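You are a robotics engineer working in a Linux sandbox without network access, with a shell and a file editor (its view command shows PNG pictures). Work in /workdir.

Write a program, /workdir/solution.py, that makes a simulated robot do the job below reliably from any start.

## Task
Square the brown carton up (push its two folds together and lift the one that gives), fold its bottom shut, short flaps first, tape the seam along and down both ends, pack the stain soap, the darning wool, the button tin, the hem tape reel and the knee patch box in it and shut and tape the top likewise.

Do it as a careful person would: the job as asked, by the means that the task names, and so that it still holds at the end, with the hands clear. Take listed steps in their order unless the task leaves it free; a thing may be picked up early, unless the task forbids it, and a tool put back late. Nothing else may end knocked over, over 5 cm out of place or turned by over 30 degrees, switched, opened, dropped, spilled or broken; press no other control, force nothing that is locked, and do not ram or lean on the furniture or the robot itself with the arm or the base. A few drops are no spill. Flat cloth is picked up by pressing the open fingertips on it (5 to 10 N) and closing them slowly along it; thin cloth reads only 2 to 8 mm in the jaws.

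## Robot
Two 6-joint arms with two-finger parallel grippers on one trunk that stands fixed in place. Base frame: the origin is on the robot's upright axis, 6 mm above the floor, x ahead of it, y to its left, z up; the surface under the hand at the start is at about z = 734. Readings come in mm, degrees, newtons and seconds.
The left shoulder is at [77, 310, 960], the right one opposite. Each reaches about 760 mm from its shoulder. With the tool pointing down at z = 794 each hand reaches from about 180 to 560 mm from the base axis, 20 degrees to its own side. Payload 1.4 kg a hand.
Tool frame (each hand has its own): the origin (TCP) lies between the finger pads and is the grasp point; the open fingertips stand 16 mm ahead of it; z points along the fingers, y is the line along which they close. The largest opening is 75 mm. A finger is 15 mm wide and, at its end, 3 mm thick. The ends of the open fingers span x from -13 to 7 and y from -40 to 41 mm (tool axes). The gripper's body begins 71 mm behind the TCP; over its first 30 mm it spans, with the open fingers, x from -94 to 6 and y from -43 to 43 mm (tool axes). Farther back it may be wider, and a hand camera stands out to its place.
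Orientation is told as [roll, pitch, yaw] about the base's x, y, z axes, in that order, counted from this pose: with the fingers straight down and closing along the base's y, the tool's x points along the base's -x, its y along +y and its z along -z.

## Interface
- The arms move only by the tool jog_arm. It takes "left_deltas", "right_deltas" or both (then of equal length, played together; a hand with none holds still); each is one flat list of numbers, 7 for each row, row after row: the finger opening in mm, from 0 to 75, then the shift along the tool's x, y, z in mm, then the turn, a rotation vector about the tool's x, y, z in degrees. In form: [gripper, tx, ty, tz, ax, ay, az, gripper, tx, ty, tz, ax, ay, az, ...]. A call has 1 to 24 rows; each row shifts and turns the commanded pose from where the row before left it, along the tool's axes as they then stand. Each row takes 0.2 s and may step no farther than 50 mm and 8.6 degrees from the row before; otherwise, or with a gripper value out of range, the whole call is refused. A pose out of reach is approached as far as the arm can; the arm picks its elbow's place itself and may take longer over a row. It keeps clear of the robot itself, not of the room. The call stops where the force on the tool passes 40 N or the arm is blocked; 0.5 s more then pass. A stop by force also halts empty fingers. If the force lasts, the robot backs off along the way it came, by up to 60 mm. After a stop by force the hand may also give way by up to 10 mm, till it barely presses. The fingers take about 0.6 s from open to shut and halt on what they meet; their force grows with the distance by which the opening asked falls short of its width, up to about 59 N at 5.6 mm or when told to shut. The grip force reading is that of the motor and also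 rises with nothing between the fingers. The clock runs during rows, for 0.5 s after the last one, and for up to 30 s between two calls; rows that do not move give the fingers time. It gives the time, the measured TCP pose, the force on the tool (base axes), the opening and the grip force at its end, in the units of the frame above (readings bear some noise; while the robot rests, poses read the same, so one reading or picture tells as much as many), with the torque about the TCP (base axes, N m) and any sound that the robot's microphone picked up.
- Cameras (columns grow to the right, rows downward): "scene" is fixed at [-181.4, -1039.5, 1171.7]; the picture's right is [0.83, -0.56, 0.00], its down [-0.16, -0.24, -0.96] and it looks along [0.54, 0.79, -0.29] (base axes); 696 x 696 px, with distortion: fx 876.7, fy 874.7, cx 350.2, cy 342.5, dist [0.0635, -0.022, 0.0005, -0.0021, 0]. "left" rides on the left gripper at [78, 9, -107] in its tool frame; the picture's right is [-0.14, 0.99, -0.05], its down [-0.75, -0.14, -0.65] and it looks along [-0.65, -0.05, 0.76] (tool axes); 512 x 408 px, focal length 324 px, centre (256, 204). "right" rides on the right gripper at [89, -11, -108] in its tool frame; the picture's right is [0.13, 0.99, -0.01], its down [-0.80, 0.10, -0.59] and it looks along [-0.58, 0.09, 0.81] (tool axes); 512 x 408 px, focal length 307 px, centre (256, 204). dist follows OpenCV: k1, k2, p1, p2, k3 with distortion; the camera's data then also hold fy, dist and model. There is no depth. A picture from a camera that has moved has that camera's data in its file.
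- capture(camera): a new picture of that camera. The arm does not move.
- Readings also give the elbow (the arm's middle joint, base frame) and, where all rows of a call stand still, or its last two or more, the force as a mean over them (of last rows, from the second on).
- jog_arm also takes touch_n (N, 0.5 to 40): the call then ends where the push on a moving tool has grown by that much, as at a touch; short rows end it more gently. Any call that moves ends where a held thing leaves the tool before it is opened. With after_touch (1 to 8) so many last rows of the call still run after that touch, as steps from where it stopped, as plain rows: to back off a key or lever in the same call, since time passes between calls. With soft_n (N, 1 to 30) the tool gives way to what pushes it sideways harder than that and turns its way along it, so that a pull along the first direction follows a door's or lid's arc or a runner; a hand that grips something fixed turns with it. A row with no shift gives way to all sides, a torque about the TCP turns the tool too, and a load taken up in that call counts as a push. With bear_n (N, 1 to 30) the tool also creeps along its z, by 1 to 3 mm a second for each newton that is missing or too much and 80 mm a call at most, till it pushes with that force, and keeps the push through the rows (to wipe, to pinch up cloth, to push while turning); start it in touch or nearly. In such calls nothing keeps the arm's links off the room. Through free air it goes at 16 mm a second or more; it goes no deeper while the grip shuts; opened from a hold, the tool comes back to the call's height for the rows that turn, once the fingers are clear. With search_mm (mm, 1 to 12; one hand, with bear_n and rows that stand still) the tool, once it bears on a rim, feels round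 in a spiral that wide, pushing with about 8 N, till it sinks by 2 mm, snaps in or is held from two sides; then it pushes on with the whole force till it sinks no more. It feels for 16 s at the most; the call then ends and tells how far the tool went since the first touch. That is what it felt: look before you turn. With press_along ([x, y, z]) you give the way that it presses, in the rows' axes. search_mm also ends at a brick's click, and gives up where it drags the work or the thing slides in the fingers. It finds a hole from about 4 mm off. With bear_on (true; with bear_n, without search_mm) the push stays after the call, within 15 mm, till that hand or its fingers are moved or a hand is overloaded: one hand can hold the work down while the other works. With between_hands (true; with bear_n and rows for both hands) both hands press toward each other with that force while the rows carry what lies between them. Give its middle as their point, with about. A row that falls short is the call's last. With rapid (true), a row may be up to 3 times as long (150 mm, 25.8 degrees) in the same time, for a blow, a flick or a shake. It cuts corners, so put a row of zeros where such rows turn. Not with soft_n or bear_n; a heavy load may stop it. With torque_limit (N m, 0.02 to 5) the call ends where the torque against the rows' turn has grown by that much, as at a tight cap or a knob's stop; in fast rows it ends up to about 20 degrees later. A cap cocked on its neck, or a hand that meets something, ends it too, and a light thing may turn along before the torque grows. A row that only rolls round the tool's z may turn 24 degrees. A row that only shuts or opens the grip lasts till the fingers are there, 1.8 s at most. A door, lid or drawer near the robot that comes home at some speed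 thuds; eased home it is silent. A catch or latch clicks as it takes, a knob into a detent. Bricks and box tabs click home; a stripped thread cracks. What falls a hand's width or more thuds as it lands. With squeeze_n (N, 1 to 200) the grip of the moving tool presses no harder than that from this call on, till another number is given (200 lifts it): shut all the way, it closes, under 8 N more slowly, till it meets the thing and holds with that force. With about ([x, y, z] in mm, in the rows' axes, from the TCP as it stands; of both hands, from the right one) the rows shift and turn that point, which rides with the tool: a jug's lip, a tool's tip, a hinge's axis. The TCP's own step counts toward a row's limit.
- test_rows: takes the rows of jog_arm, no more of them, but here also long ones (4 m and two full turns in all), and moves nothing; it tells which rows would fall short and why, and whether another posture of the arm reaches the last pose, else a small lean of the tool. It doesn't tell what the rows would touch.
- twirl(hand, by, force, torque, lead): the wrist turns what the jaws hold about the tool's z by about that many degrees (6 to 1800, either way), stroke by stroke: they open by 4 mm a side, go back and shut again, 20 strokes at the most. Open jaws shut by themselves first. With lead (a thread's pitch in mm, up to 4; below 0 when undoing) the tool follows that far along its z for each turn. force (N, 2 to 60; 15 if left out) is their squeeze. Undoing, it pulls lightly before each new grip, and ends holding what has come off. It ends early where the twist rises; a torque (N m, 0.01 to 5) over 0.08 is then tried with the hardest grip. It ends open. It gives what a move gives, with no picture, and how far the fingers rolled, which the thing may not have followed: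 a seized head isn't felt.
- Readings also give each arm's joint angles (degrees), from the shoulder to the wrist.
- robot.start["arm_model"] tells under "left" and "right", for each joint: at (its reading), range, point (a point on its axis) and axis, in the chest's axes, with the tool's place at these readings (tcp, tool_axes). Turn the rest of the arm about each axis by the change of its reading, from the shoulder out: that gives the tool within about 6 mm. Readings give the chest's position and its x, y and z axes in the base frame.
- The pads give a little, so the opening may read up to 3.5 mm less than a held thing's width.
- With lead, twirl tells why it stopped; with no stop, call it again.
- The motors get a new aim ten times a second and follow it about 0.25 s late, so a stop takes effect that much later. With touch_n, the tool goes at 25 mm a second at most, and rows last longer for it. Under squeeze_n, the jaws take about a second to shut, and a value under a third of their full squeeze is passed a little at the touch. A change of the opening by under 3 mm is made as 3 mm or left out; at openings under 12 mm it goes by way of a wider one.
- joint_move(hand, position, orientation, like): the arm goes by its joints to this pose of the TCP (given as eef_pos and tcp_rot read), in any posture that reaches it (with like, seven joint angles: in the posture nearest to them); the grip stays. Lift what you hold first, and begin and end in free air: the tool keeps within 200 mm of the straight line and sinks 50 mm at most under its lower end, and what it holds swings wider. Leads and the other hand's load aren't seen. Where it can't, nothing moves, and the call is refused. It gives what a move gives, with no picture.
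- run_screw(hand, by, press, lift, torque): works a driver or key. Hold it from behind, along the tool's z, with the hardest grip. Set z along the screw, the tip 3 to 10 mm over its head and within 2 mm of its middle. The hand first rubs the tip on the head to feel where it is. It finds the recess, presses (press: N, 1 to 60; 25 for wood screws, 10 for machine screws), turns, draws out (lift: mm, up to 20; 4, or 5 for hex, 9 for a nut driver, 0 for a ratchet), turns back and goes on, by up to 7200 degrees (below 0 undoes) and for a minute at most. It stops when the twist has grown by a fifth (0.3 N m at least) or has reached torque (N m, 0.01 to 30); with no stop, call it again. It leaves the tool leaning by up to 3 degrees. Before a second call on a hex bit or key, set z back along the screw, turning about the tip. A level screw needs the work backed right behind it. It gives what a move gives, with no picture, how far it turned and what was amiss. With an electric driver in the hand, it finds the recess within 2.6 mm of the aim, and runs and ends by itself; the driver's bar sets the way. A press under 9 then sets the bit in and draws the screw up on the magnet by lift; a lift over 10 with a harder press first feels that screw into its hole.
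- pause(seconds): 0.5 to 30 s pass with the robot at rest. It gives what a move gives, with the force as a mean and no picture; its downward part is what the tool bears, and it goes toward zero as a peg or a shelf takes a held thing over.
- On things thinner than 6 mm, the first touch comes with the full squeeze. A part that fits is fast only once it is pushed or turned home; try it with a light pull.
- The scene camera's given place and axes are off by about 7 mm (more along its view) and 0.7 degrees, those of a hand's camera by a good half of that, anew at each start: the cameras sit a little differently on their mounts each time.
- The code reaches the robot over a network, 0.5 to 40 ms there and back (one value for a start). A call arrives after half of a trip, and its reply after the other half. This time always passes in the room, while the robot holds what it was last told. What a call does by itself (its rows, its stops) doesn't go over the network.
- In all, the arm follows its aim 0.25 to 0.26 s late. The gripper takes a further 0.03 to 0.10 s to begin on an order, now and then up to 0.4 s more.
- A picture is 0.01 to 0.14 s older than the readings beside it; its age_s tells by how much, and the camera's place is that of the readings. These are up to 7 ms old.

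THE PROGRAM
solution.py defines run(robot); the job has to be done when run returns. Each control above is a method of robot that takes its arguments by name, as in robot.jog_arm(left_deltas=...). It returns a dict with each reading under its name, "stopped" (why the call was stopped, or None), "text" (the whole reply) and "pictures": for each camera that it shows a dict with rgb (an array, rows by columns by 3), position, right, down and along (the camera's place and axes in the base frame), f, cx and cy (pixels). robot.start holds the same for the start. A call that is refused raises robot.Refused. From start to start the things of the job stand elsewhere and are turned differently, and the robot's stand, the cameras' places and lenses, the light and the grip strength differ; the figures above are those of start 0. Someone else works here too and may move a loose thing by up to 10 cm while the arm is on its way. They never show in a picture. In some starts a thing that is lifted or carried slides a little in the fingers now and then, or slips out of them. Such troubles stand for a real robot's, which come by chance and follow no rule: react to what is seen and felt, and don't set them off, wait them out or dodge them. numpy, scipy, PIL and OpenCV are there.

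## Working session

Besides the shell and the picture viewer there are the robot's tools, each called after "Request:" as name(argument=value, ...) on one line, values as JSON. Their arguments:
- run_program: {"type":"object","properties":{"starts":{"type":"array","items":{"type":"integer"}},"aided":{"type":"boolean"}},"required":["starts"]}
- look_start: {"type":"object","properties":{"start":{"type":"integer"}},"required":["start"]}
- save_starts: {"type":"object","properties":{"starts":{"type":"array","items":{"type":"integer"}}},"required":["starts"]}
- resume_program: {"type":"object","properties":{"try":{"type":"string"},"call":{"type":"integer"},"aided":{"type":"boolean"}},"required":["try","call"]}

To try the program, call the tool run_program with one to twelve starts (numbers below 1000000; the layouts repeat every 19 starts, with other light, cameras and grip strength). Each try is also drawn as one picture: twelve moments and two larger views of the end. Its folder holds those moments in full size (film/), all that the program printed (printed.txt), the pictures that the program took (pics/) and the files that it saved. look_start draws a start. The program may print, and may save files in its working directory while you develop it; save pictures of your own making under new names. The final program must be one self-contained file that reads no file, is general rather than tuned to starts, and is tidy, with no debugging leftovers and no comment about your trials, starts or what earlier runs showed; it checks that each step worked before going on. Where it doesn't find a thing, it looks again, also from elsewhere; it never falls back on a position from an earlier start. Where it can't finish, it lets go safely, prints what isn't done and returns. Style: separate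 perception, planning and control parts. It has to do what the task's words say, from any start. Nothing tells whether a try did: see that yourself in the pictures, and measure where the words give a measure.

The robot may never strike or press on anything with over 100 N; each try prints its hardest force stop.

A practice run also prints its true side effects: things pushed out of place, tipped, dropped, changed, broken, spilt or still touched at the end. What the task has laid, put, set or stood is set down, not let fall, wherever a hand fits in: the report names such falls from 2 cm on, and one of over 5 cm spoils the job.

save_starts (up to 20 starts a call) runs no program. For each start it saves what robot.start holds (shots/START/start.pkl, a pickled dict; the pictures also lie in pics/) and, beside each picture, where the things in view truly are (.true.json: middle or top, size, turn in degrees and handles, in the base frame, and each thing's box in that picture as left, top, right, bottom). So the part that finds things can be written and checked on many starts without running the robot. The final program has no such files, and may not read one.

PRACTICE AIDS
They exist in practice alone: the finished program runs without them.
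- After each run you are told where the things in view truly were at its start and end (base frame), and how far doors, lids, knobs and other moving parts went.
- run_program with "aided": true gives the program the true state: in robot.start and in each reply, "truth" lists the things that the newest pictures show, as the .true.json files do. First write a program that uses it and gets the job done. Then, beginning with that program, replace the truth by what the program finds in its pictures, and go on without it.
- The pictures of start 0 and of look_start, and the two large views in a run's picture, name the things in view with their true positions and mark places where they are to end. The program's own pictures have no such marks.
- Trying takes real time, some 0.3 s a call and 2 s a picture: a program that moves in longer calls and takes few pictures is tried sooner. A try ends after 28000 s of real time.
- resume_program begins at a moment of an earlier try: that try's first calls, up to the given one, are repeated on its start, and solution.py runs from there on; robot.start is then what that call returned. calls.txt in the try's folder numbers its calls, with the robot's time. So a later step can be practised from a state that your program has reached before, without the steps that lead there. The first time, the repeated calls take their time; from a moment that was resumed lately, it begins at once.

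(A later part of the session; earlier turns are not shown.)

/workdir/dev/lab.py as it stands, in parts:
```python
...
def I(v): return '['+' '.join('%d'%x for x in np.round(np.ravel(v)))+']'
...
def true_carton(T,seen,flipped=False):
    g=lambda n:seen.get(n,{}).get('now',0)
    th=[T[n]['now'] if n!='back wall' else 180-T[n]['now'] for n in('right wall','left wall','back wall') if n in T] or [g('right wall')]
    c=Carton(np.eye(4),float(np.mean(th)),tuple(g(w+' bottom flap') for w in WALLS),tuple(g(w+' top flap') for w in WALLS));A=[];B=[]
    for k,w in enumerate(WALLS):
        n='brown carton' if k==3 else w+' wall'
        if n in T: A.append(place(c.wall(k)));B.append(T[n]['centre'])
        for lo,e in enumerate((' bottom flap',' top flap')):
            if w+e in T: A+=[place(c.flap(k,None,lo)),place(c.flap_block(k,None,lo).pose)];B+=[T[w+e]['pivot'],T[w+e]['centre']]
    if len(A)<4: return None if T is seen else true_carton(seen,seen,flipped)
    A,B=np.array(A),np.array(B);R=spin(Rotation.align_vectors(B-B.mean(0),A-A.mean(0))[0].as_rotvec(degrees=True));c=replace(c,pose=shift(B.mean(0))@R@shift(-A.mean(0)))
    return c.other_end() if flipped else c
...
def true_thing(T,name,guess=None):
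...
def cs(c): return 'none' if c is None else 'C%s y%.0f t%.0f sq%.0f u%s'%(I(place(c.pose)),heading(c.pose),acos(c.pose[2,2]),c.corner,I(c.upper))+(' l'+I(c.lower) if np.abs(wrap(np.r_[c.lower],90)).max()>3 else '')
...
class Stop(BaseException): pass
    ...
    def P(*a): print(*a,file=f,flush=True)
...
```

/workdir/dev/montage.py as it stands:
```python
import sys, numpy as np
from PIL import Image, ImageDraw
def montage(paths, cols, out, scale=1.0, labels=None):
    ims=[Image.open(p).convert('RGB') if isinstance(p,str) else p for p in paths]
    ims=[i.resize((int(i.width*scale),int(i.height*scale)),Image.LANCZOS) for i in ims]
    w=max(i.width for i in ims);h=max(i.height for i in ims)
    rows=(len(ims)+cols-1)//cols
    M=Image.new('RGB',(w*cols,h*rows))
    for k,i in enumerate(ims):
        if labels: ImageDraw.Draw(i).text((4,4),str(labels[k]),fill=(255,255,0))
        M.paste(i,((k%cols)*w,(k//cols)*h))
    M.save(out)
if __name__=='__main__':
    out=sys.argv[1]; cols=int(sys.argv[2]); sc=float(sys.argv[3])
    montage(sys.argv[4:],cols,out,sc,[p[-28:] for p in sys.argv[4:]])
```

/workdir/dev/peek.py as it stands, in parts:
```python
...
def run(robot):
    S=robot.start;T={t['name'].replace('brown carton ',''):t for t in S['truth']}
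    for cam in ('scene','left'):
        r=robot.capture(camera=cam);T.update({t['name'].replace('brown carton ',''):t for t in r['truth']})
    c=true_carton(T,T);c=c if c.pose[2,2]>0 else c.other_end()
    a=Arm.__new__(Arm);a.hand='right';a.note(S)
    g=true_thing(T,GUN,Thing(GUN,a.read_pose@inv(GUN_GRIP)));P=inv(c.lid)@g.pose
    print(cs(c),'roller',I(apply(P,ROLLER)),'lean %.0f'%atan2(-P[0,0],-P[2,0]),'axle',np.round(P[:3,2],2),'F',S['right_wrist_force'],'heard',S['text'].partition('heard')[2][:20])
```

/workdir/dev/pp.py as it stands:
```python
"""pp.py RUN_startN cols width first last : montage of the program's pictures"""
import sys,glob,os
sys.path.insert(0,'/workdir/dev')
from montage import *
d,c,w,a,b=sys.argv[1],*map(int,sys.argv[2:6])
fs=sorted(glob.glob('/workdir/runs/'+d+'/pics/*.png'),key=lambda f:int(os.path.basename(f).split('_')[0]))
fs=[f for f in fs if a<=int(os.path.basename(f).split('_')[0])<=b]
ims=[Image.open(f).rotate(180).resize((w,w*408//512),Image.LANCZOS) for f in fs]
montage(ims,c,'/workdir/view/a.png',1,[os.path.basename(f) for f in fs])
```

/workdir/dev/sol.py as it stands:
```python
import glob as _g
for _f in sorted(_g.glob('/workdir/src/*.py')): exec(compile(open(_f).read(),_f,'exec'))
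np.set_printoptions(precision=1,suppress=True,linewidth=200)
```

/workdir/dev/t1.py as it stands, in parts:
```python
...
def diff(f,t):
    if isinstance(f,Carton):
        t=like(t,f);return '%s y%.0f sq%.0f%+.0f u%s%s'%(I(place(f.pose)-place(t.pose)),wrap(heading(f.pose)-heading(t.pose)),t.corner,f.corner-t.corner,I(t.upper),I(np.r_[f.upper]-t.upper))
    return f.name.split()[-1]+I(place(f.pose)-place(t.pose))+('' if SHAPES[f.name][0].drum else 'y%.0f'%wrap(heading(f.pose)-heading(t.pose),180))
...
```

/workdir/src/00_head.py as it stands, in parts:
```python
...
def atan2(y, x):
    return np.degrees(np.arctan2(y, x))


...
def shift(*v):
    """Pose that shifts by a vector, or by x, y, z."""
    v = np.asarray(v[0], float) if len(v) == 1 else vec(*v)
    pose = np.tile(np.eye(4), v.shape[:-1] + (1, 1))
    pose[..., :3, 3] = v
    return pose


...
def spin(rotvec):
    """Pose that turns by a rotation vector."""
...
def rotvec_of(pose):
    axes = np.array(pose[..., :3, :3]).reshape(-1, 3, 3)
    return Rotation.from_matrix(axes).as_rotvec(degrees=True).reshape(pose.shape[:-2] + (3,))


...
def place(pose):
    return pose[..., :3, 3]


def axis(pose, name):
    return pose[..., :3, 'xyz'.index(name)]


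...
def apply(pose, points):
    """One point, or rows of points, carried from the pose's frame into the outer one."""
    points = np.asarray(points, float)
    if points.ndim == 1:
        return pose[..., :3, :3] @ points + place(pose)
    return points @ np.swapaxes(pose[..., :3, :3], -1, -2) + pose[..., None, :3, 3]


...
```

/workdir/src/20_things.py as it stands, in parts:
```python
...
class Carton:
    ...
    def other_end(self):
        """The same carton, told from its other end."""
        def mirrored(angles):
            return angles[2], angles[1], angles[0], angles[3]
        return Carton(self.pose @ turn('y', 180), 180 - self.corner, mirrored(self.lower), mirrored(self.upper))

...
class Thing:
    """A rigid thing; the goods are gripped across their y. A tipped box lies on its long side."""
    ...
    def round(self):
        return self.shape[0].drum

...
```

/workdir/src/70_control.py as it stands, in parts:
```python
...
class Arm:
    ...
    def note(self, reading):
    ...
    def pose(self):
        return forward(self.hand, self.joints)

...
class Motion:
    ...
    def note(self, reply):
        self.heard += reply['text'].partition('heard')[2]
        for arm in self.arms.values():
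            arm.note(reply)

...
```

View /workdir/view/a.png

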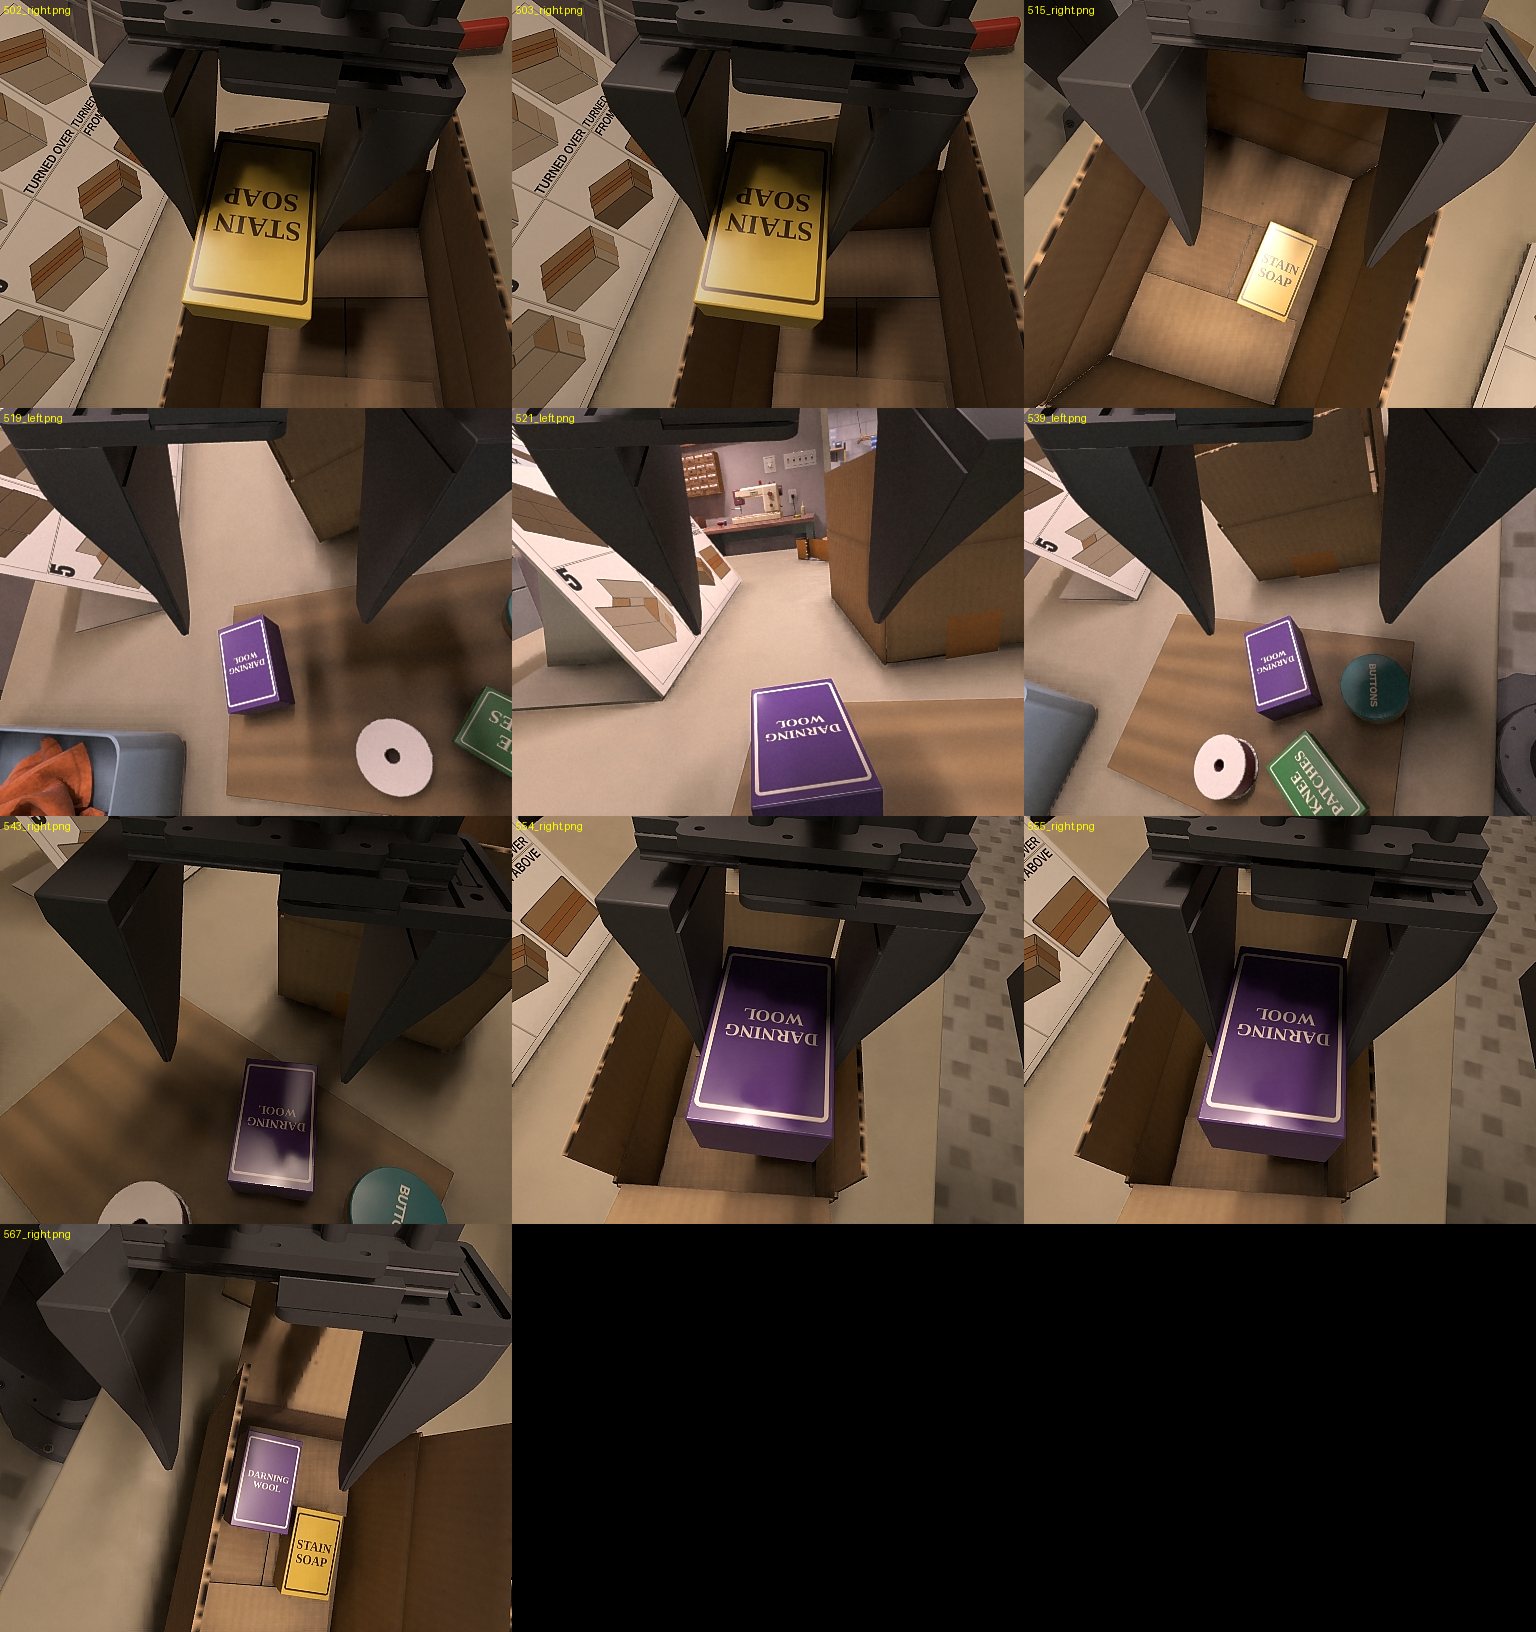

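```bash
cd /workdir && cat > dev/peek2.py <<'E'
from lab import *
def run(robot):
    S=dict(robot.start);T={}
    def up(r): T.update({t['name'].replace('brown carton ',''):t for t in r['truth']});S.update(r)
    up(S)
    for cam in ('scene','left','right'): up(robot.capture(camera=cam))
    a=Arm.__new__(Arm);a.hand='right'
    def show(tag=''):
        c=true_carton(T,T);c=c if c.pose[2,2]>0 else c.other_end();a.note(S)
        g=true_thing(T,GUN,Thing(GUN,a.read_pose@inv(GUN_GRIP)));P=inv(c.lid)@g.pose
        print(tag,cs(c),'roller',I(apply(P,ROLLER)),'lean %.0f'%atan2(-P[0,0],-P[2,0]),'axle',np.round(P[:3,2],2),'F',S['right_wrist_force'],'heard',S['text'].partition('heard')[2][:20].strip())
        return c.lid
    lid=show('start')
    def mv(along,across,upw,rows=1):
        d=a.read_pose[:3,:3].T@lid[:3,:3]@vec(along,across,upw)/rows
        up(robot.jog_arm(right_deltas=[0,*map(float,d),0,0,0]*rows));show(I([along,across,upw]))
    exec(open('/workdir/dev/pk.py').read(),dict(globals(),**locals()))
E
cat > dev/pk.py <<'E'
for k in range(7): mv(1,0,-3)
E
```

```text
(no output)
```

Request:
resume_program(try="082_start148", call=337, aided=true)

```text
start 148: the program ran to its end; ended at 725 s after 10 calls; force stops 0; side effects: parcel back bottom is still touched; parcel front bottom is still touched; parcel gun is still touched; picture: runs/090_start148/film.png
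truly, at the start (base frame, mm): brown carton middle [484.0, -26.0, 744.0], turned -86.0 degrees; stain soap middle [343.0, 260.0, 762.0], turned 78.0 degrees; brown carton inside top [440.0, -29.0, 821.0], turned -86.0 degrees; darning wool middle [426.0, 162.0, 768.0], turned -152.0 degrees; button tin middle [346.0, 158.0, 762.0], turned -164.0 degrees; hem tape reel middle [425.0, 247.0, 762.0], turned 105.0 degrees; knee patch box middle [516.0, 197.0, 759.0], turned -19.0 degrees; brown carton front bottom flap middle [396.0, -33.0, 744.0], turned to 0.0 degrees (shut 90.0, open 0.0); brown carton left bottom flap middle [397.0, 3.0, 751.0], turned to 0.0 degrees (shut 90.0, open 0.0); brown carton back bottom flap middle [407.0, -182.0, 753.0], turned to 0.0 degrees (shut 90.0, open 0.0); goods board middle [433.0, 205.0, 745.0], turned -84.0 degrees; brown carton right bottom flap middle [414.0, -217.0, 747.0], turned to -0.0 degrees (shut 90.0, open 0.0); brown carton left wall middle [481.0, 9.0, 751.0], turned to 2.0 degrees (shut 90.0, open 0.0); brown carton back wall middle [496.0, -175.0, 753.0], turned to 178.0 degrees (shut 90.0, open 0.0); brown carton right wall middle [498.0, -211.0, 747.0], turned to 2.0 degrees (shut 90.0, open 0.0); brown carton left top flap middle [566.0, 16.0, 751.0], turned to 0.0 degrees (shut 90.0, open 0.0)
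truly, at the end (base frame, mm): brown carton middle [492.0, -119.0, 869.0], turned 175.0 degrees; stain soap middle [343.0, 260.0, 762.0], turned 78.0 degrees; brown carton inside top [485.0, -196.0, 914.0], turned 175.0 degrees; darning wool middle [426.0, 162.0, 768.0], turned -152.0 degrees; button tin middle [346.0, 158.0, 762.0], turned -164.0 degrees; hem tape reel middle [425.0, 247.0, 762.0], turned 105.0 degrees; knee patch box middle [516.0, 197.0, 759.0], turned -19.0 degrees; brown carton back bottom flap middle [475.0, -234.0, 919.0], turned to 90.3 degrees (shut 90.0, open 0.0); brown carton front bottom flap middle [488.0, -157.0, 919.0], turned to 90.4 degrees (shut 90.0, open 0.0); brown carton right bottom flap middle [408.0, -190.0, 915.0], turned to 91.2 degrees (shut 90.0, open 0.0); red tape gun middle [555.0, -203.0, 1082.0], turned -5.0 degrees; brown carton back wall middle [471.0, -272.0, 869.0], turned to 92.5 degrees (shut 90.0, open 0.0); brown carton right wall middle [370.0, -185.0, 869.0], turned to 87.5 degrees (shut 90.0, open 0.0); brown carton back top flap middle [471.0, -271.0, 780.0], turned to 0.8 degrees (shut 90.0, open 0.0); brown carton right top flap middle [370.0, -185.0, 784.0], turned to -0.0 degrees (shut 90.0, open 0.0); brown carton left top flap middle [592.0, -206.0, 784.0], turned to 1.1 degrees (shut 90.0, open 0.0)
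truly, parts that move: brown carton front bottom flap turns from 90 (shut) to 0 (open) degrees: 0 at the start, -4.3 to 90.4 on the way, 90.4 at the end; brown carton left bottom flap turns from 90 (shut) to 0 (open) degrees: 0 at the start, 0 to 157 on the way, 94 at the end; brown carton back bottom flap turns from 90 (shut) to 0 (open) degrees: 0 at the start, -9.4 to 90.3 on the way, 90.3 at the end; brown carton right bottom flap turns from 90 (shut) to 0 (open) degrees: -0 at the start, -0 to 152.6 on the way, 91.2 at the end; brown carton left wall turns from 90 (shut) to 0 (open) degrees: 2 at the start, 2 to 135 on the way, 87.5 at the end; brown carton back wall turns from 90 (shut) to 0 (open) degrees: 178 at the start, 45 to 178 on the way, 92.5 at the end; brown carton right wall turns from 90 (shut) to 0 (open) degrees: 2 at the start, 2 to 135 on the way, 87.5 at the end; brown carton left top flap turns from 90 (shut) to 0 (open) degrees: 0 at the start, 0 to 1.2 on the way, 1.1 at the end
start C[481 -196 869] y175 t0 sq88 u[91 90 94 90] roller [-92 -3 16] lean 25 axle [ 0.1  1.  -0. ] F [8.3, -4.2, 0.2] heard 
[1 0 -3] C[481 -196 869] y175 t0 sq88 u[91 90 94 90] roller [-89 -3 12] lean 24 axle [ 0.1  1.  -0. ] F [7.9, -4.7, -0.4] heard 
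[1 0 -3] C[481 -196 869] y175 t0 sq88 u[91 90 94 90] roller [-91 -3 12] lean 25 axle [ 0.1  1.  -0. ] F [8.4, -4.1, 0.1] heard 
[1 0 -3] C[481 -196 869] y175 t0 sq88 u[91 90 94 90] roller [-93 -3 12] lean 26 axle [ 0.1  1.  -0. ] F [8.1, -3.2, -0.6] heard 
[1 0 -3] C[481 -196 869] y175 t0 sq88 u[91 90 94 90] roller [-94 -3 13] lean 27 axle [ 0.1  1.  -0. ] F [8.0, -4.1, -0.1] heard 
[1 0 -3] C[481 -196 869] y175 t0 sq88 u[91 90 94 90] roller [-95 -4 12] lean 27 axle [ 0.1  1.  -0. ] F [6.8, -3.5, 0.8] heard 
[1 0 -3] C[481 -196 869] y175 t0 sq88 u[91 90 94 90] roller [-96 -4 12] lean 27 axle [ 0.1  1.  -0. ] F [8.0, -3.2, 0.2] heard 
[1 0 -3] C[481 -196 869] y175 t0 sq88 u[91 90 94 90] roller [-94 -3 12] lean 27 axle [ 0.1  1.  -0. ] F [6.7, -3.9, 1.3] heard
```

```bash
cd /workdir && cat > /tmp/d.py <<'E'
import glob,numpy as np
def load(d):
    L=[l.split() for l in open(d+'/calls.txt') if l[0].isdigit()];return np.array([float(l[1]) for l in L]),[l[3] for l in L],[int(l[0]) for l in L]
t,n,k=load('runs/082_start148');i=k.index(328);ref=np.diff(t[i-1:i+15])
for d in sorted(glob.glob('runs/08[27]_*')):
    t,n,k=load(d);dt=np.diff(t)
    for j in range(len(dt)-16):
        if n[j]=='capture' and np.abs(dt[j+1:j+15]-ref[1:]).sum()<2.2 and all(x=='jog_arm' for x in n[j+1:j+16]): print(d[5:],k[j+1],' '.join('%.1f'%x for x in dt[j:j+15]))
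E
python3 /tmp/d.py
```

```text
082_start142 307 2.7 1.0 1.0 0.9 1.1 1.4 1.1 1.4 1.6 1.5 1.6 0.9 1.4 1.3 1.0
082_start142 810 2.8 1.0 1.0 1.0 1.1 1.2 1.1 1.4 1.7 1.5 1.6 1.0 1.4 1.4 1.0
082_start143 305 2.6 0.9 1.0 0.9 1.1 1.1 1.2 1.5 1.5 1.5 1.6 0.9 1.3 1.4 0.9
082_start143 808 2.6 1.1 0.9 1.0 1.1 1.1 1.2 1.3 1.6 1.6 1.5 1.0 1.3 1.3 0.9
082_start144 330 3.2 0.9 1.1 1.0 1.1 1.2 1.1 1.7 1.5 1.5 1.6 0.9 1.3 1.4 0.9
082_start144 828 2.7 0.9 1.2 1.0 1.1 1.2 1.1 1.5 1.6 1.5 1.5 1.0 1.3 1.4 0.9
082_start144 884 2.8 0.9 1.1 0.9 1.1 1.2 1.1 1.4 1.5 1.6 1.5 0.9 1.4 1.3 1.0
082_start145 324 2.7 1.1 0.9 0.9 1.2 1.2 1.2 1.3 1.6 1.5 1.5 1.0 1.4 1.4 0.9
082_start145 823 2.8 1.0 0.9 0.9 1.2 1.1 1.2 1.3 1.6 1.5 1.6 0.9 1.4 1.3 1.0
082_start146 309 2.6 0.9 0.9 0.9 1.1 1.2 1.1 1.3 1.5 1.6 1.5 0.9 1.4 1.3 0.9
082_start146 844 2.8 0.9 1.0 0.9 1.1 1.1 1.2 1.4 1.5 1.6 1.5 0.9 1.3 1.4 0.9
082_start147 313 2.8 0.9 1.0 0.9 1.2 1.1 1.2 1.3 1.5 1.6 1.5 1.0 1.3 1.4 0.9
082_start147 787 2.8 0.9 1.0 0.9 1.2 1.1 1.2 1.3 1.6 1.7 1.6 0.9 1.4 1.3 1.0
082_start148 328 2.6 1.0 0.9 0.9 1.2 1.1 1.1 1.5 1.5 1.5 1.8 0.9 1.3 1.4 0.9
082_start148 386 2.6 0.9 1.0 1.0 1.1 1.1 1.2 1.3 1.6 1.5 1.5 1.0 1.3 1.3 1.0
082_start148 894 2.4 1.1 0.9 0.9 1.2 1.1 1.1 1.3 1.6 1.5 1.6 0.9 1.4 1.3 0.9
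082_start149 307 2.8 0.9 1.0 0.9 1.1 1.2 1.1 1.4 1.5 1.5 1.6 0.9 1.4 1.3 1.0
082_start149 806 2.7 1.0 0.9 1.0 1.1 1.4 1.1 1.5 1.5 1.6 1.7 0.9 1.4 1.3 1.0
087_start150 344 2.8 1.0 0.9 0.9 1.2 1.1 1.2 1.3 1.5 1.6 1.5 1.0 1.3 1.4 0.9
087_start150 934 2.9 0.9 1.0 0.9 1.1 1.2 1.1 1.6 1.7 1.6 1.5 0.9 1.4 1.3 1.0
087_start151 319 2.9 0.9 1.0 0.9 1.2 1.2 1.2 1.4 1.8 1.5 1.6 1.0 1.3 1.4 1.0
087_start151 810 2.9 1.0 1.2 1.1 1.2 1.2 1.1 1.4 1.6 1.6 1.5 1.0 1.4 1.4 1.0
087_start152 321 3.0 1.0 1.0 0.9 1.2 1.2 1.2 1.4 1.6 1.6 1.5 1.0 1.4 1.3 1.0
087_start152 831 2.9 1.0 0.9 1.0 1.2 1.2 1.1 1.4 1.6 1.6 1.5 1.0 1.4 1.3 1.0
087_start153 313 2.9 1.0 1.0 0.9 1.1 1.2 1.1 1.3 1.6 1.5 1.5 1.0 1.3 1.3 0.9
087_start154 311 2.8 1.0 1.0 0.9 1.2 1.2 1.3 1.4 1.6 1.5 1.6 1.0 1.3 1.4 1.0
087_start154 804 3.1 1.0 1.0 1.0 1.2 1.1 1.2 1.4 1.6 1.5 1.7 1.0 1.3 1.4 1.0
087_start155 305 2.7 1.0 1.0 0.9 1.1 1.1 1.2 1.4 1.6 1.7 1.6 0.9 1.4 1.3 0.9
087_start155 794 2.7 1.0 0.9 1.0 1.1 1.1 1.2 1.3 1.6 1.6 1.5 1.0 1.3 1.4 0.9
087_start156 321 2.9 1.0 0.9 1.0 1.2 1.1 1.2 1.3 1.6 1.5 1.6 0.9 1.4 1.3 1.0
087_start156 835 2.7 1.0 0.9 0.9 1.2 1.1 1.2 1.5 1.7 1.5 1.6 1.1 1.4 1.4 1.0
087_start157 322 2.4 1.0 0.9 1.0 1.2 1.1 1.2 1.3 1.6 1.5 1.6 0.9 1.4 1.5 0.9
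087_start157 378 2.8 1.0 0.9 1.0 1.1 1.4 1.2 1.5 1.6 1.6 1.5 1.0 1.3 1.4 0.9
087_start157 911 2.7 0.9 1.0 0.9 1.2 1.3 1.3 1.4 1.5 1.7 1.6 1.1 1.4 1.3 1.0
```

```bash
cd /workdir && cat > dev/pk.py <<'E'
mv(3,0,-3);mv(-4,0,1);mv(-4,0,1);mv(-4,0,1);mv(-4,0,1);mv(-4,0,1);mv(-4,0,1);mv(-4,0,1);mv(-4,0,1)
E
grep -n capture runs/087_start157/calls.txt | sed -n 62,80p | tr '\n' ' '; ls runs/087_start157/pics | grep png | sed -n 66,85p | tr '\n' ' '
```

```text
234:234 499.9 s capture 242:242 519.8 s capture 243:243 519.8 s capture 246:246 528.1 s capture 247:247 528.1 s capture 256:256 553.9 s capture 257:257 554.0 s capture 261:261 567.5 s capture 262:262 567.6 s capture 273:273 599.7 s capture 274:274 599.7 s capture 278:278 615.5 s capture 279:279 615.5 s capture 298:298 654.5 s capture 299:299 654.6 s capture 302:302 665.7 s capture 303:303 665.7 s capture 308:308 675.8 s capture 310:310 679.4 s capture 271_right.png 273_left.png 274_right.png 283_left.png 284_right.png 287_left.png 288_right.png 298_left.png 299_right.png 304_left.png 305_right.png 317_left.png 318_right.png 322_left.png 323_right.png 343_left.png 344_right.png 347_left.png 348_right.png 354_right.png 
```

Request:
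resume_program(try="082_start148", call=337, aided=true)

```text
start 148: the program ran to its end; ended at 726 s after 12 calls; force stops 0; side effects: parcel back bottom is still touched; parcel front bottom is still touched; parcel gun is still touched; picture: runs/091_start148/film.png
truly, at the start (base frame, mm): brown carton middle [484.0, -26.0, 744.0], turned -86.0 degrees; stain soap middle [343.0, 260.0, 762.0], turned 78.0 degrees; brown carton inside top [440.0, -29.0, 821.0], turned -86.0 degrees; darning wool middle [426.0, 162.0, 768.0], turned -152.0 degrees; button tin middle [346.0, 158.0, 762.0], turned -164.0 degrees; hem tape reel middle [425.0, 247.0, 762.0], turned 105.0 degrees; knee patch box middle [516.0, 197.0, 759.0], turned -19.0 degrees; brown carton front bottom flap middle [396.0, -33.0, 744.0], turned to 0.0 degrees (shut 90.0, open 0.0); brown carton left bottom flap middle [397.0, 3.0, 751.0], turned to 0.0 degrees (shut 90.0, open 0.0); brown carton back bottom flap middle [407.0, -182.0, 753.0], turned to 0.0 degrees (shut 90.0, open 0.0); goods board middle [433.0, 205.0, 745.0], turned -84.0 degrees; brown carton right bottom flap middle [414.0, -217.0, 747.0], turned to -0.0 degrees (shut 90.0, open 0.0); brown carton left wall middle [481.0, 9.0, 751.0], turned to 2.0 degrees (shut 90.0, open 0.0); brown carton back wall middle [496.0, -175.0, 753.0], turned to 178.0 degrees (shut 90.0, open 0.0); brown carton right wall middle [498.0, -211.0, 747.0], turned to 2.0 degrees (shut 90.0, open 0.0); brown carton left top flap middle [566.0, 16.0, 751.0], turned to 0.0 degrees (shut 90.0, open 0.0)
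truly, at the end (base frame, mm): brown carton middle [492.0, -119.0, 869.0], turned 175.0 degrees; stain soap middle [343.0, 260.0, 762.0], turned 78.0 degrees; brown carton inside top [485.0, -196.0, 914.0], turned 175.0 degrees; darning wool middle [426.0, 162.0, 768.0], turned -152.0 degrees; button tin middle [346.0, 158.0, 762.0], turned -164.0 degrees; hem tape reel middle [425.0, 247.0, 762.0], turned 105.0 degrees; knee patch box middle [516.0, 197.0, 759.0], turned -19.0 degrees; brown carton back bottom flap middle [475.0, -234.0, 919.0], turned to 90.3 degrees (shut 90.0, open 0.0); brown carton front bottom flap middle [488.0, -157.0, 919.0], turned to 90.4 degrees (shut 90.0, open 0.0); brown carton right bottom flap middle [408.0, -190.0, 915.0], turned to 91.2 degrees (shut 90.0, open 0.0); red tape gun middle [583.0, -205.0, 1116.0], turned -5.0 degrees; brown carton left bottom flap middle [555.0, -201.0, 913.0], turned to 94.0 degrees (shut 90.0, open 0.0); brown carton back wall middle [471.0, -272.0, 869.0], turned to 92.5 degrees (shut 90.0, open 0.0); brown carton right wall middle [370.0, -185.0, 869.0], turned to 87.5 degrees (shut 90.0, open 0.0); brown carton left wall middle [593.0, -206.0, 869.0], turned to 87.4 degrees (shut 90.0, open 0.0); brown carton back top flap middle [471.0, -271.0, 780.0], turned to 0.8 degrees (shut 90.0, open 0.0)
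truly, parts that move: brown carton front bottom flap turns from 90 (shut) to 0 (open) degrees: 0 at the start, 0 to 90.4 on the way, 90.4 at the end; brown carton left bottom flap turns from 90 (shut) to 0 (open) degrees: 0 at the start, 0 to 94 on the way, 94 at the end; brown carton back bottom flap turns from 90 (shut) to 0 (open) degrees: 0 at the start, 0 to 90.3 on the way, 90.3 at the end; brown carton right bottom flap turns from 90 (shut) to 0 (open) degrees: -0 at the start, -0 to 91.2 on the way, 91.2 at the end; brown carton left wall turns from 90 (shut) to 0 (open) degrees: 2 at the start, 2 to 87.4 on the way, 87.4 at the end; brown carton back wall turns from 90 (shut) to 0 (open) degrees: 178 at the start, 92.5 to 178 on the way, 92.5 at the end; brown carton right wall turns from 90 (shut) to 0 (open) degrees: 2 at the start, 2 to 87.5 on the way, 87.5 at the end; brown carton left top flap turns from 90 (shut) to 0 (open) degrees: 0 at the start, 0 to 0 on the way, 0 at the end
start C[481 -196 869] y175 t0 sq88 u[91 90 94 90] roller [-92 -3 16] lean 25 axle [ 0.1  1.  -0. ] F [8.3, -4.2, 0.2] heard 
[3 0 -3] C[481 -196 869] y175 t0 sq88 u[91 90 94 90] roller [-88 -3 12] lean 24 axle [ 0.1  1.  -0. ] F [9.0, -3.3, -0.6] heard 
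[-4 0 1] C[481 -196 869] y175 t0 sq88 u[91 90 94 90] roller [-88 -3 12] lean 24 axle [ 0.1  1.  -0. ] F [3.4, -0.8, -3.5] heard 
[-4 0 1] C[481 -196 869] y175 t0 sq88 u[91 90 94 90] roller [-90 -3 13] lean 25 axle [ 0.1  1.  -0. ] F [-3.8, 0.9, -6.9] heard 
[-4 0 1] C[481 -196 869] y175 t0 sq88 u[91 90 94 90] roller [-98 -4 27] lean 27 axle [ 0.1  1.  -0. ] F [-4.9, 1.1, -7.8] heard 
[-4 0 1] C[481 -196 869] y175 t0 sq88 u[91 90 94 90] roller [-105 -4 39] lean 28 axle [ 0.1  1.  -0. ] F [-7.6, 2.1, -8.8] heard 
[-4 0 1] C[481 -196 869] y175 t0 sq88 u[91 90 94 90] roller [-112 -3 41] lean 29 axle [ 0.1  1.  -0. ] F [-8.6, 2.7, -9.6] heard 
[-4 0 1] C[481 -196 869] y175 t0 sq88 u[91 90 94 90] roller [-118 -4 43] lean 30 axle [ 0.1  1.  -0. ] F [-9.8, 2.9, -8.9] heard 
[-4 0 1] C[481 -196 869] y175 t0 sq88 u[91 90 94 90] roller [-123 -3 44] lean 30 axle [ 0.1  1.  -0. ] F [-10.0, 1.9, -7.6] heard 
[-4 0 1] C[481 -196 869] y175 t0 sq88 u[91 90 94 90] roller [-128 -4 47] lean 30 axle [ 0.1  1.  -0. ] F [-9.3, 2.4, -8.6] heard
```

```bash
cd /workdir && python3 - <<'E'
import re
s=open('dev/peek2.py').read()
s=s.replace("print(tag,cs(c),'roller'","print(tag,'roller'").replace(",'axle',np.round(P[:3,2],2),'F',S['right_wrist_force'],'heard',",",")
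s=s.replace("    def mv(along,across,upw,rows=1):","    def mv(along,across,upw,rows=1,lean=0):")
s=s.replace("""        d=a.read_pose[:3,:3].T@lid[:3,:3]@vec(along,across,upw)/rows
        up(robot.jog_arm(right_deltas=[0,*map(float,d),0,0,0]*rows))""","""        G=a.read_pose@inv(GUN_GRIP);p=apply(G,ROLLER)
        D=inv(a.read_pose)@shift(p+lid[:3,:3]@vec(along,across,upw)/rows)@spin(axis(lid,'y')*lean/rows)@shift(-p)@a.read_pose
        up(robot.jog_arm(right_deltas=[0,*map(float,place(D)),*map(float,rotvec_of(D))]*rows))""")
open('dev/peek2.py','w').write(s)
E
cat > dev/pk.py <<'E'
mv(8,-3,-17,5,2);mv(2,0,-2,2);mv(12,0,0,3)
E
python3 dev/pp.py 087_start157 3 512 355 430
```

```text
(no output)
```

Request:
resume_program(try="082_start148", call=337, aided=true)

```text
start 148: the program ran to its end; ended at 723 s after 6 calls; force stops 0; side effects: parcel back bottom is still touched; parcel front bottom is still touched; parcel gun is still touched; picture: runs/092_start148/film.png
truly, at the start (base frame, mm): brown carton middle [484.0, -26.0, 744.0], turned -86.0 degrees; stain soap middle [343.0, 260.0, 762.0], turned 78.0 degrees; brown carton inside top [440.0, -29.0, 821.0], turned -86.0 degrees; darning wool middle [426.0, 162.0, 768.0], turned -152.0 degrees; button tin middle [346.0, 158.0, 762.0], turned -164.0 degrees; hem tape reel middle [425.0, 247.0, 762.0], turned 105.0 degrees; knee patch box middle [516.0, 197.0, 759.0], turned -19.0 degrees; brown carton front bottom flap middle [396.0, -33.0, 744.0], turned to 0.0 degrees (shut 90.0, open 0.0); brown carton left bottom flap middle [397.0, 3.0, 751.0], turned to 0.0 degrees (shut 90.0, open 0.0); brown carton back bottom flap middle [407.0, -182.0, 753.0], turned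 to 0.0 degrees (shut 90.0, open 0.0); goods board middle [433.0, 205.0, 745.0], turned -84.0 degrees; brown carton right bottom flap middle [414.0, -217.0, 747.0], turned to -0.0 degrees (shut 90.0, open 0.0); brown carton left wall middle [481.0, 9.0, 751.0], turned to 2.0 degrees (shut 90.0, open 0.0); brown carton back wall middle [496.0, -175.0, 753.0], turned to 178.0 degrees (shut 90.0, open 0.0); brown carton right wall middle [498.0, -211.0, 747.0], turned to 2.0 degrees (shut 90.0, open 0.0); brown carton left top flap middle [566.0, 16.0, 751.0], turned to 0.0 degrees (shut 90.0, open 0.0)
truly, at the end (base frame, mm): brown carton middle [492.0, -119.0, 869.0], turned 175.0 degrees; stain soap middle [343.0, 260.0, 762.0], turned 78.0 degrees; brown carton inside top [485.0, -196.0, 914.0], turned 175.0 degrees; darning wool middle [426.0, 162.0, 768.0], turned -152.0 degrees; button tin middle [346.0, 158.0, 762.0], turned -164.0 degrees; hem tape reel middle [425.0, 247.0, 762.0], turned 105.0 degrees; knee patch box middle [516.0, 197.0, 759.0], turned -19.0 degrees; brown carton back bottom flap middle [475.0, -234.0, 919.0], turned to 90.3 degrees (shut 90.0, open 0.0); brown carton front bottom flap middle [488.0, -157.0, 919.0], turned to 90.4 degrees (shut 90.0, open 0.0); brown carton right bottom flap middle [408.0, -190.0, 915.0], turned to 91.2 degrees (shut 90.0, open 0.0); red tape gun middle [538.0, -198.0, 1081.0], turned -5.0 degrees; brown carton left bottom flap middle [555.0, -201.0, 913.0], turned to 94.0 degrees (shut 90.0, open 0.0); brown carton back wall middle [471.0, -272.0, 869.0], turned to 92.5 degrees (shut 90.0, open 0.0); brown carton right wall middle [370.0, -185.0, 869.0], turned to 87.5 degrees (shut 90.0, open 0.0);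 brown carton back top flap middle [471.0, -271.0, 780.0], turned to 0.8 degrees (shut 90.0, open 0.0); brown carton right top flap middle [370.0, -185.0, 784.0], turned to -0.0 degrees (shut 90.0, open 0.0)
truly, parts that move: brown carton front bottom flap turns from 90 (shut) to 0 (open) degrees: 0 at the start, 0 to 90.4 on the way, 90.4 at the end; brown carton left bottom flap turns from 90 (shut) to 0 (open) degrees: 0 at the start, 0 to 94 on the way, 94 at the end; brown carton back bottom flap turns from 90 (shut) to 0 (open) degrees: 0 at the start, 0 to 90.3 on the way, 90.3 at the end; brown carton right bottom flap turns from 90 (shut) to 0 (open) degrees: -0 at the start, -0 to 91.2 on the way, 91.2 at the end; brown carton left wall turns from 90 (shut) to 0 (open) degrees: 2 at the start, 2 to 2 on the way, 2 at the end; brown carton back wall turns from 90 (shut) to 0 (open) degrees: 178 at the start, 92.5 to 178 on the way, 92.5 at the end; brown carton right wall turns from 90 (shut) to 0 (open) degrees: 2 at the start, 2 to 87.5 on the way, 87.5 at the end; brown carton left top flap turns from 90 (shut) to 0 (open) degrees: 0 at the start, 0 to 0 on the way, 0 at the end
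start roller [-92 -3 16] lean 25 
[8 -3 -17] roller [-93 -6 12] lean 29 
[2 0 -2] roller [-93 -6 12] lean 30 
[12 0 0] roller [-85 -6 12] lean 30
```

View /workdir/view/a.png

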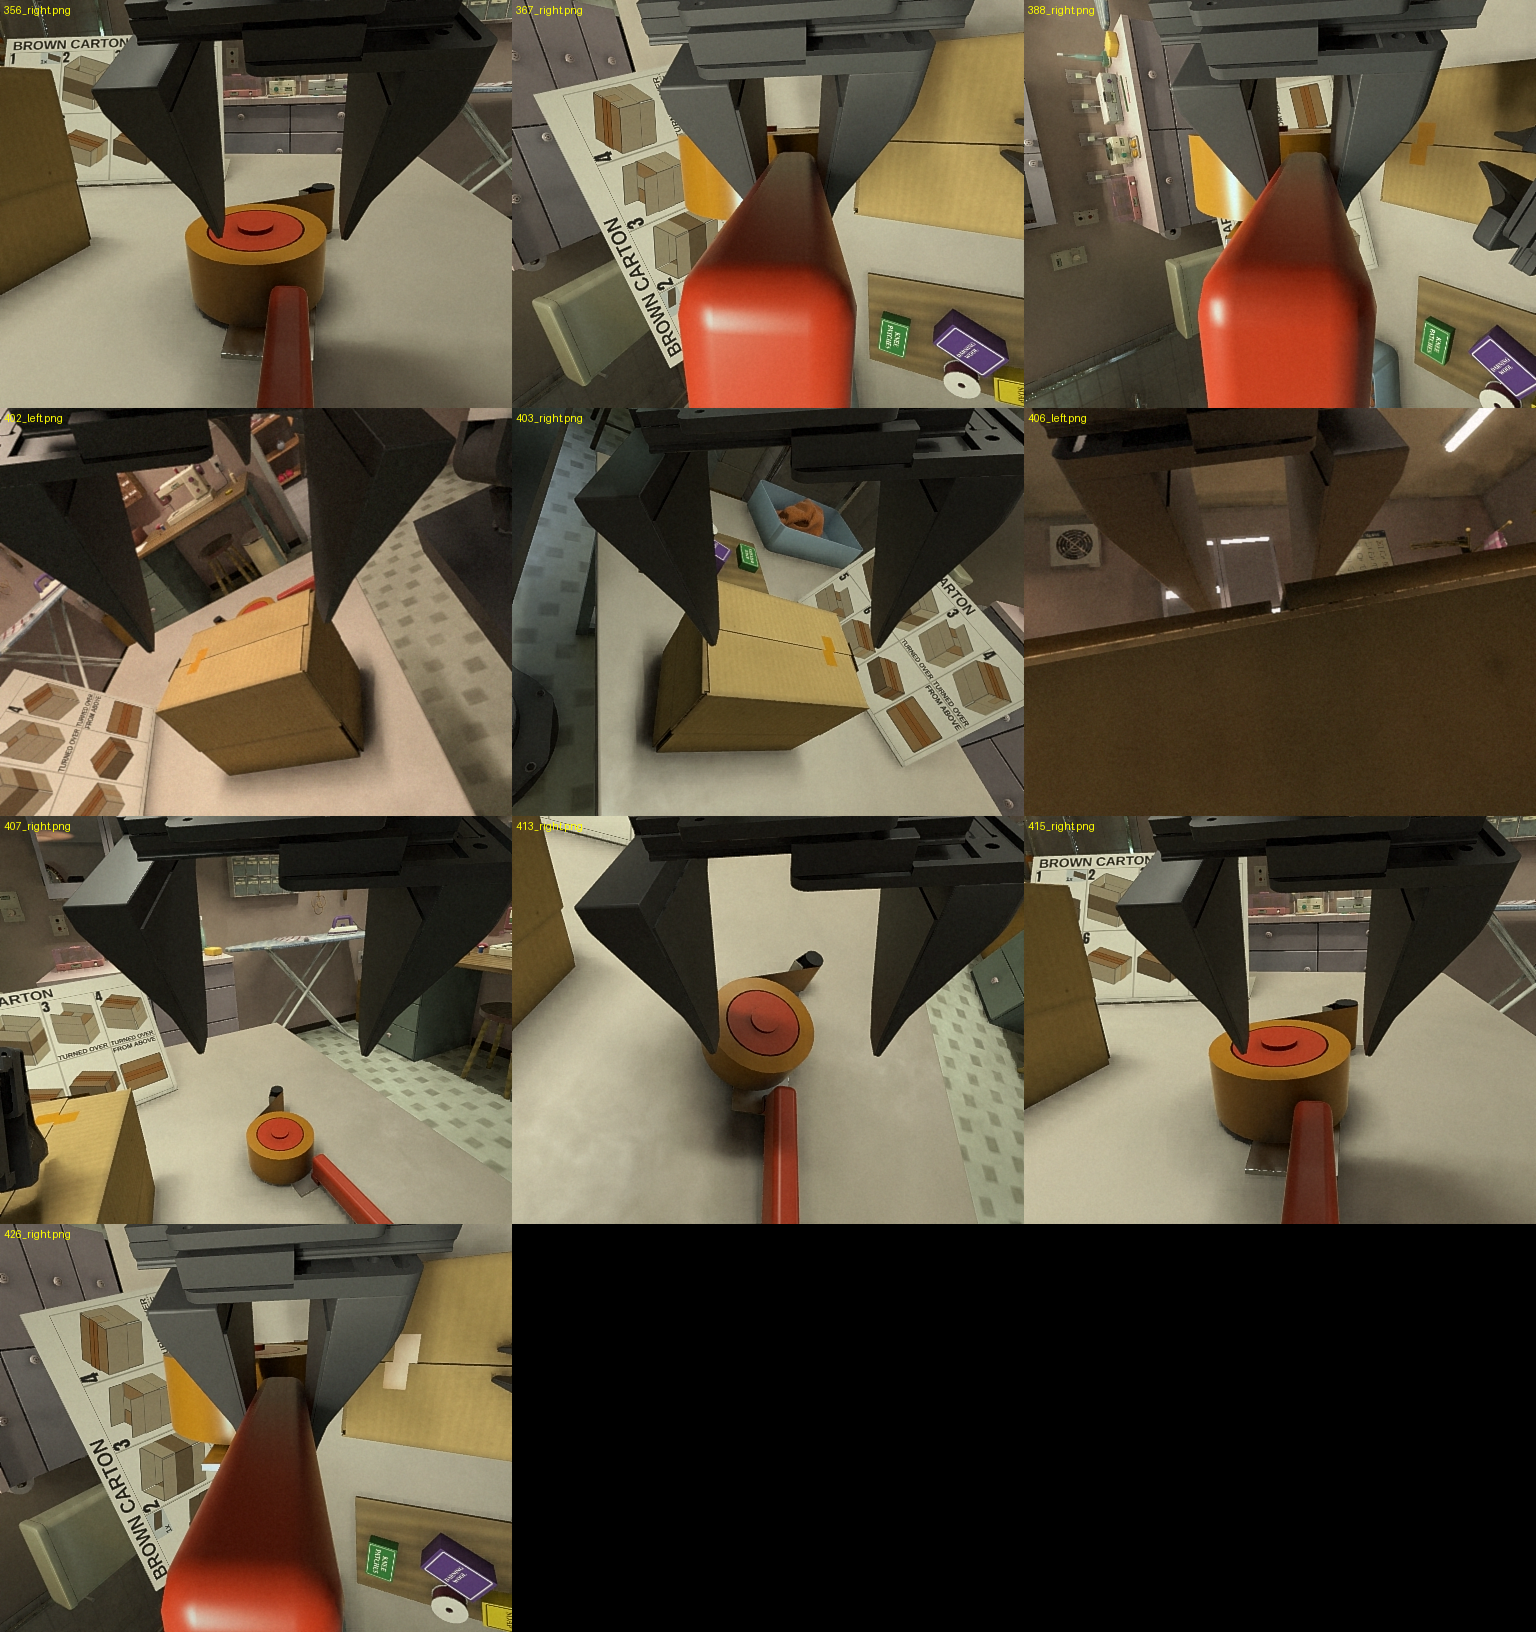

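```bash
cd /workdir && python3 - <<'E'
import sys,glob,os
sys.path.insert(0,'/workdir/dev')
from montage import *
ims=[];lab=[]
for d,c0 in (('082_start148',328),('082_start144',828),('087_start157',322)):
    L=[l.split() for l in open(f'runs/{d}/calls.txt') if l[0].isdigit()]
    k=sum(1 for l in L if l[3]=='capture' and int(l[0])<c0)
    fs=sorted(glob.glob('/workdir/runs/'+d+'/pics/*.png'),key=lambda f:int(os.path.basename(f).split('_')[0]))[3:]
    for j in (k,k+1,k+9): 
        ims.append(Image.open(fs[j]).rotate(180));lab.append(d+' '+os.path.basename(fs[j]))
montage(ims,3,'/workdir/view/a.png',1,lab)
E
```

```text
(no output)
```

View /workdir/view/a.png

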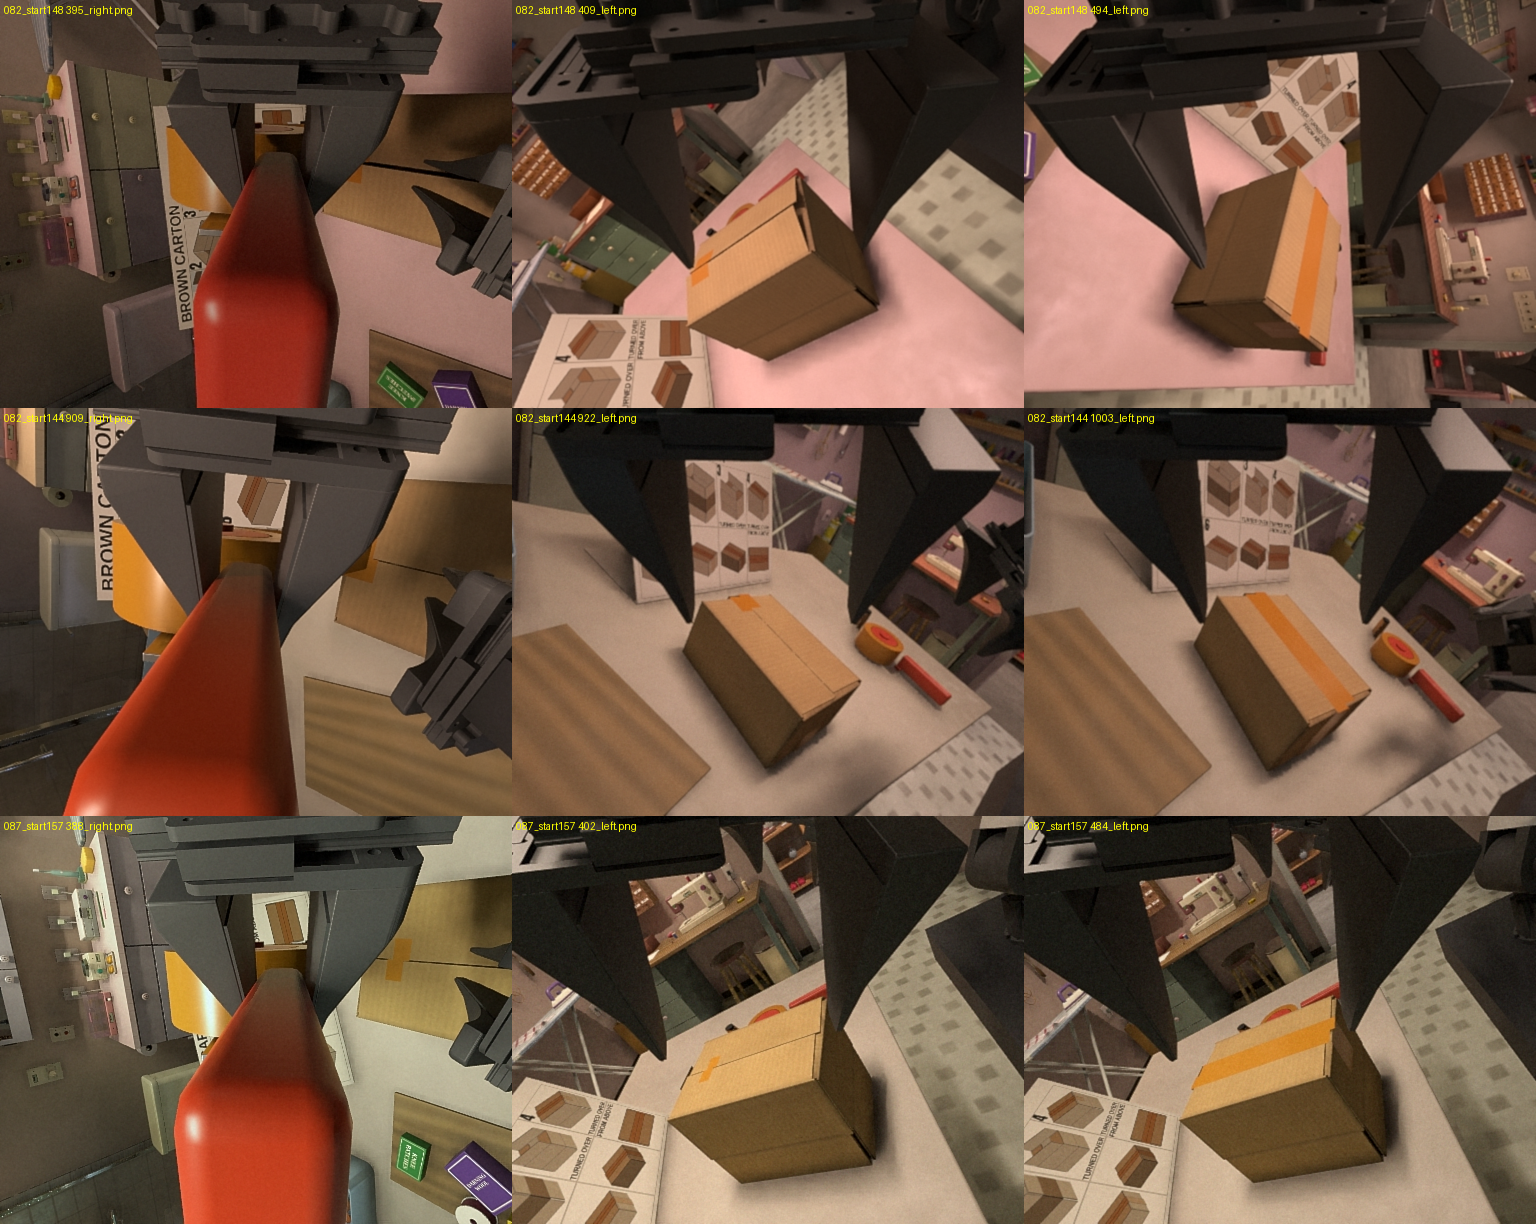

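```bash
cd /workdir && cat > dev/pk.py <<'E'
for k in range(14):
    mv(1,0,4)
    if 'snap' in S['text']: break
E
```

```text
(no output)
```

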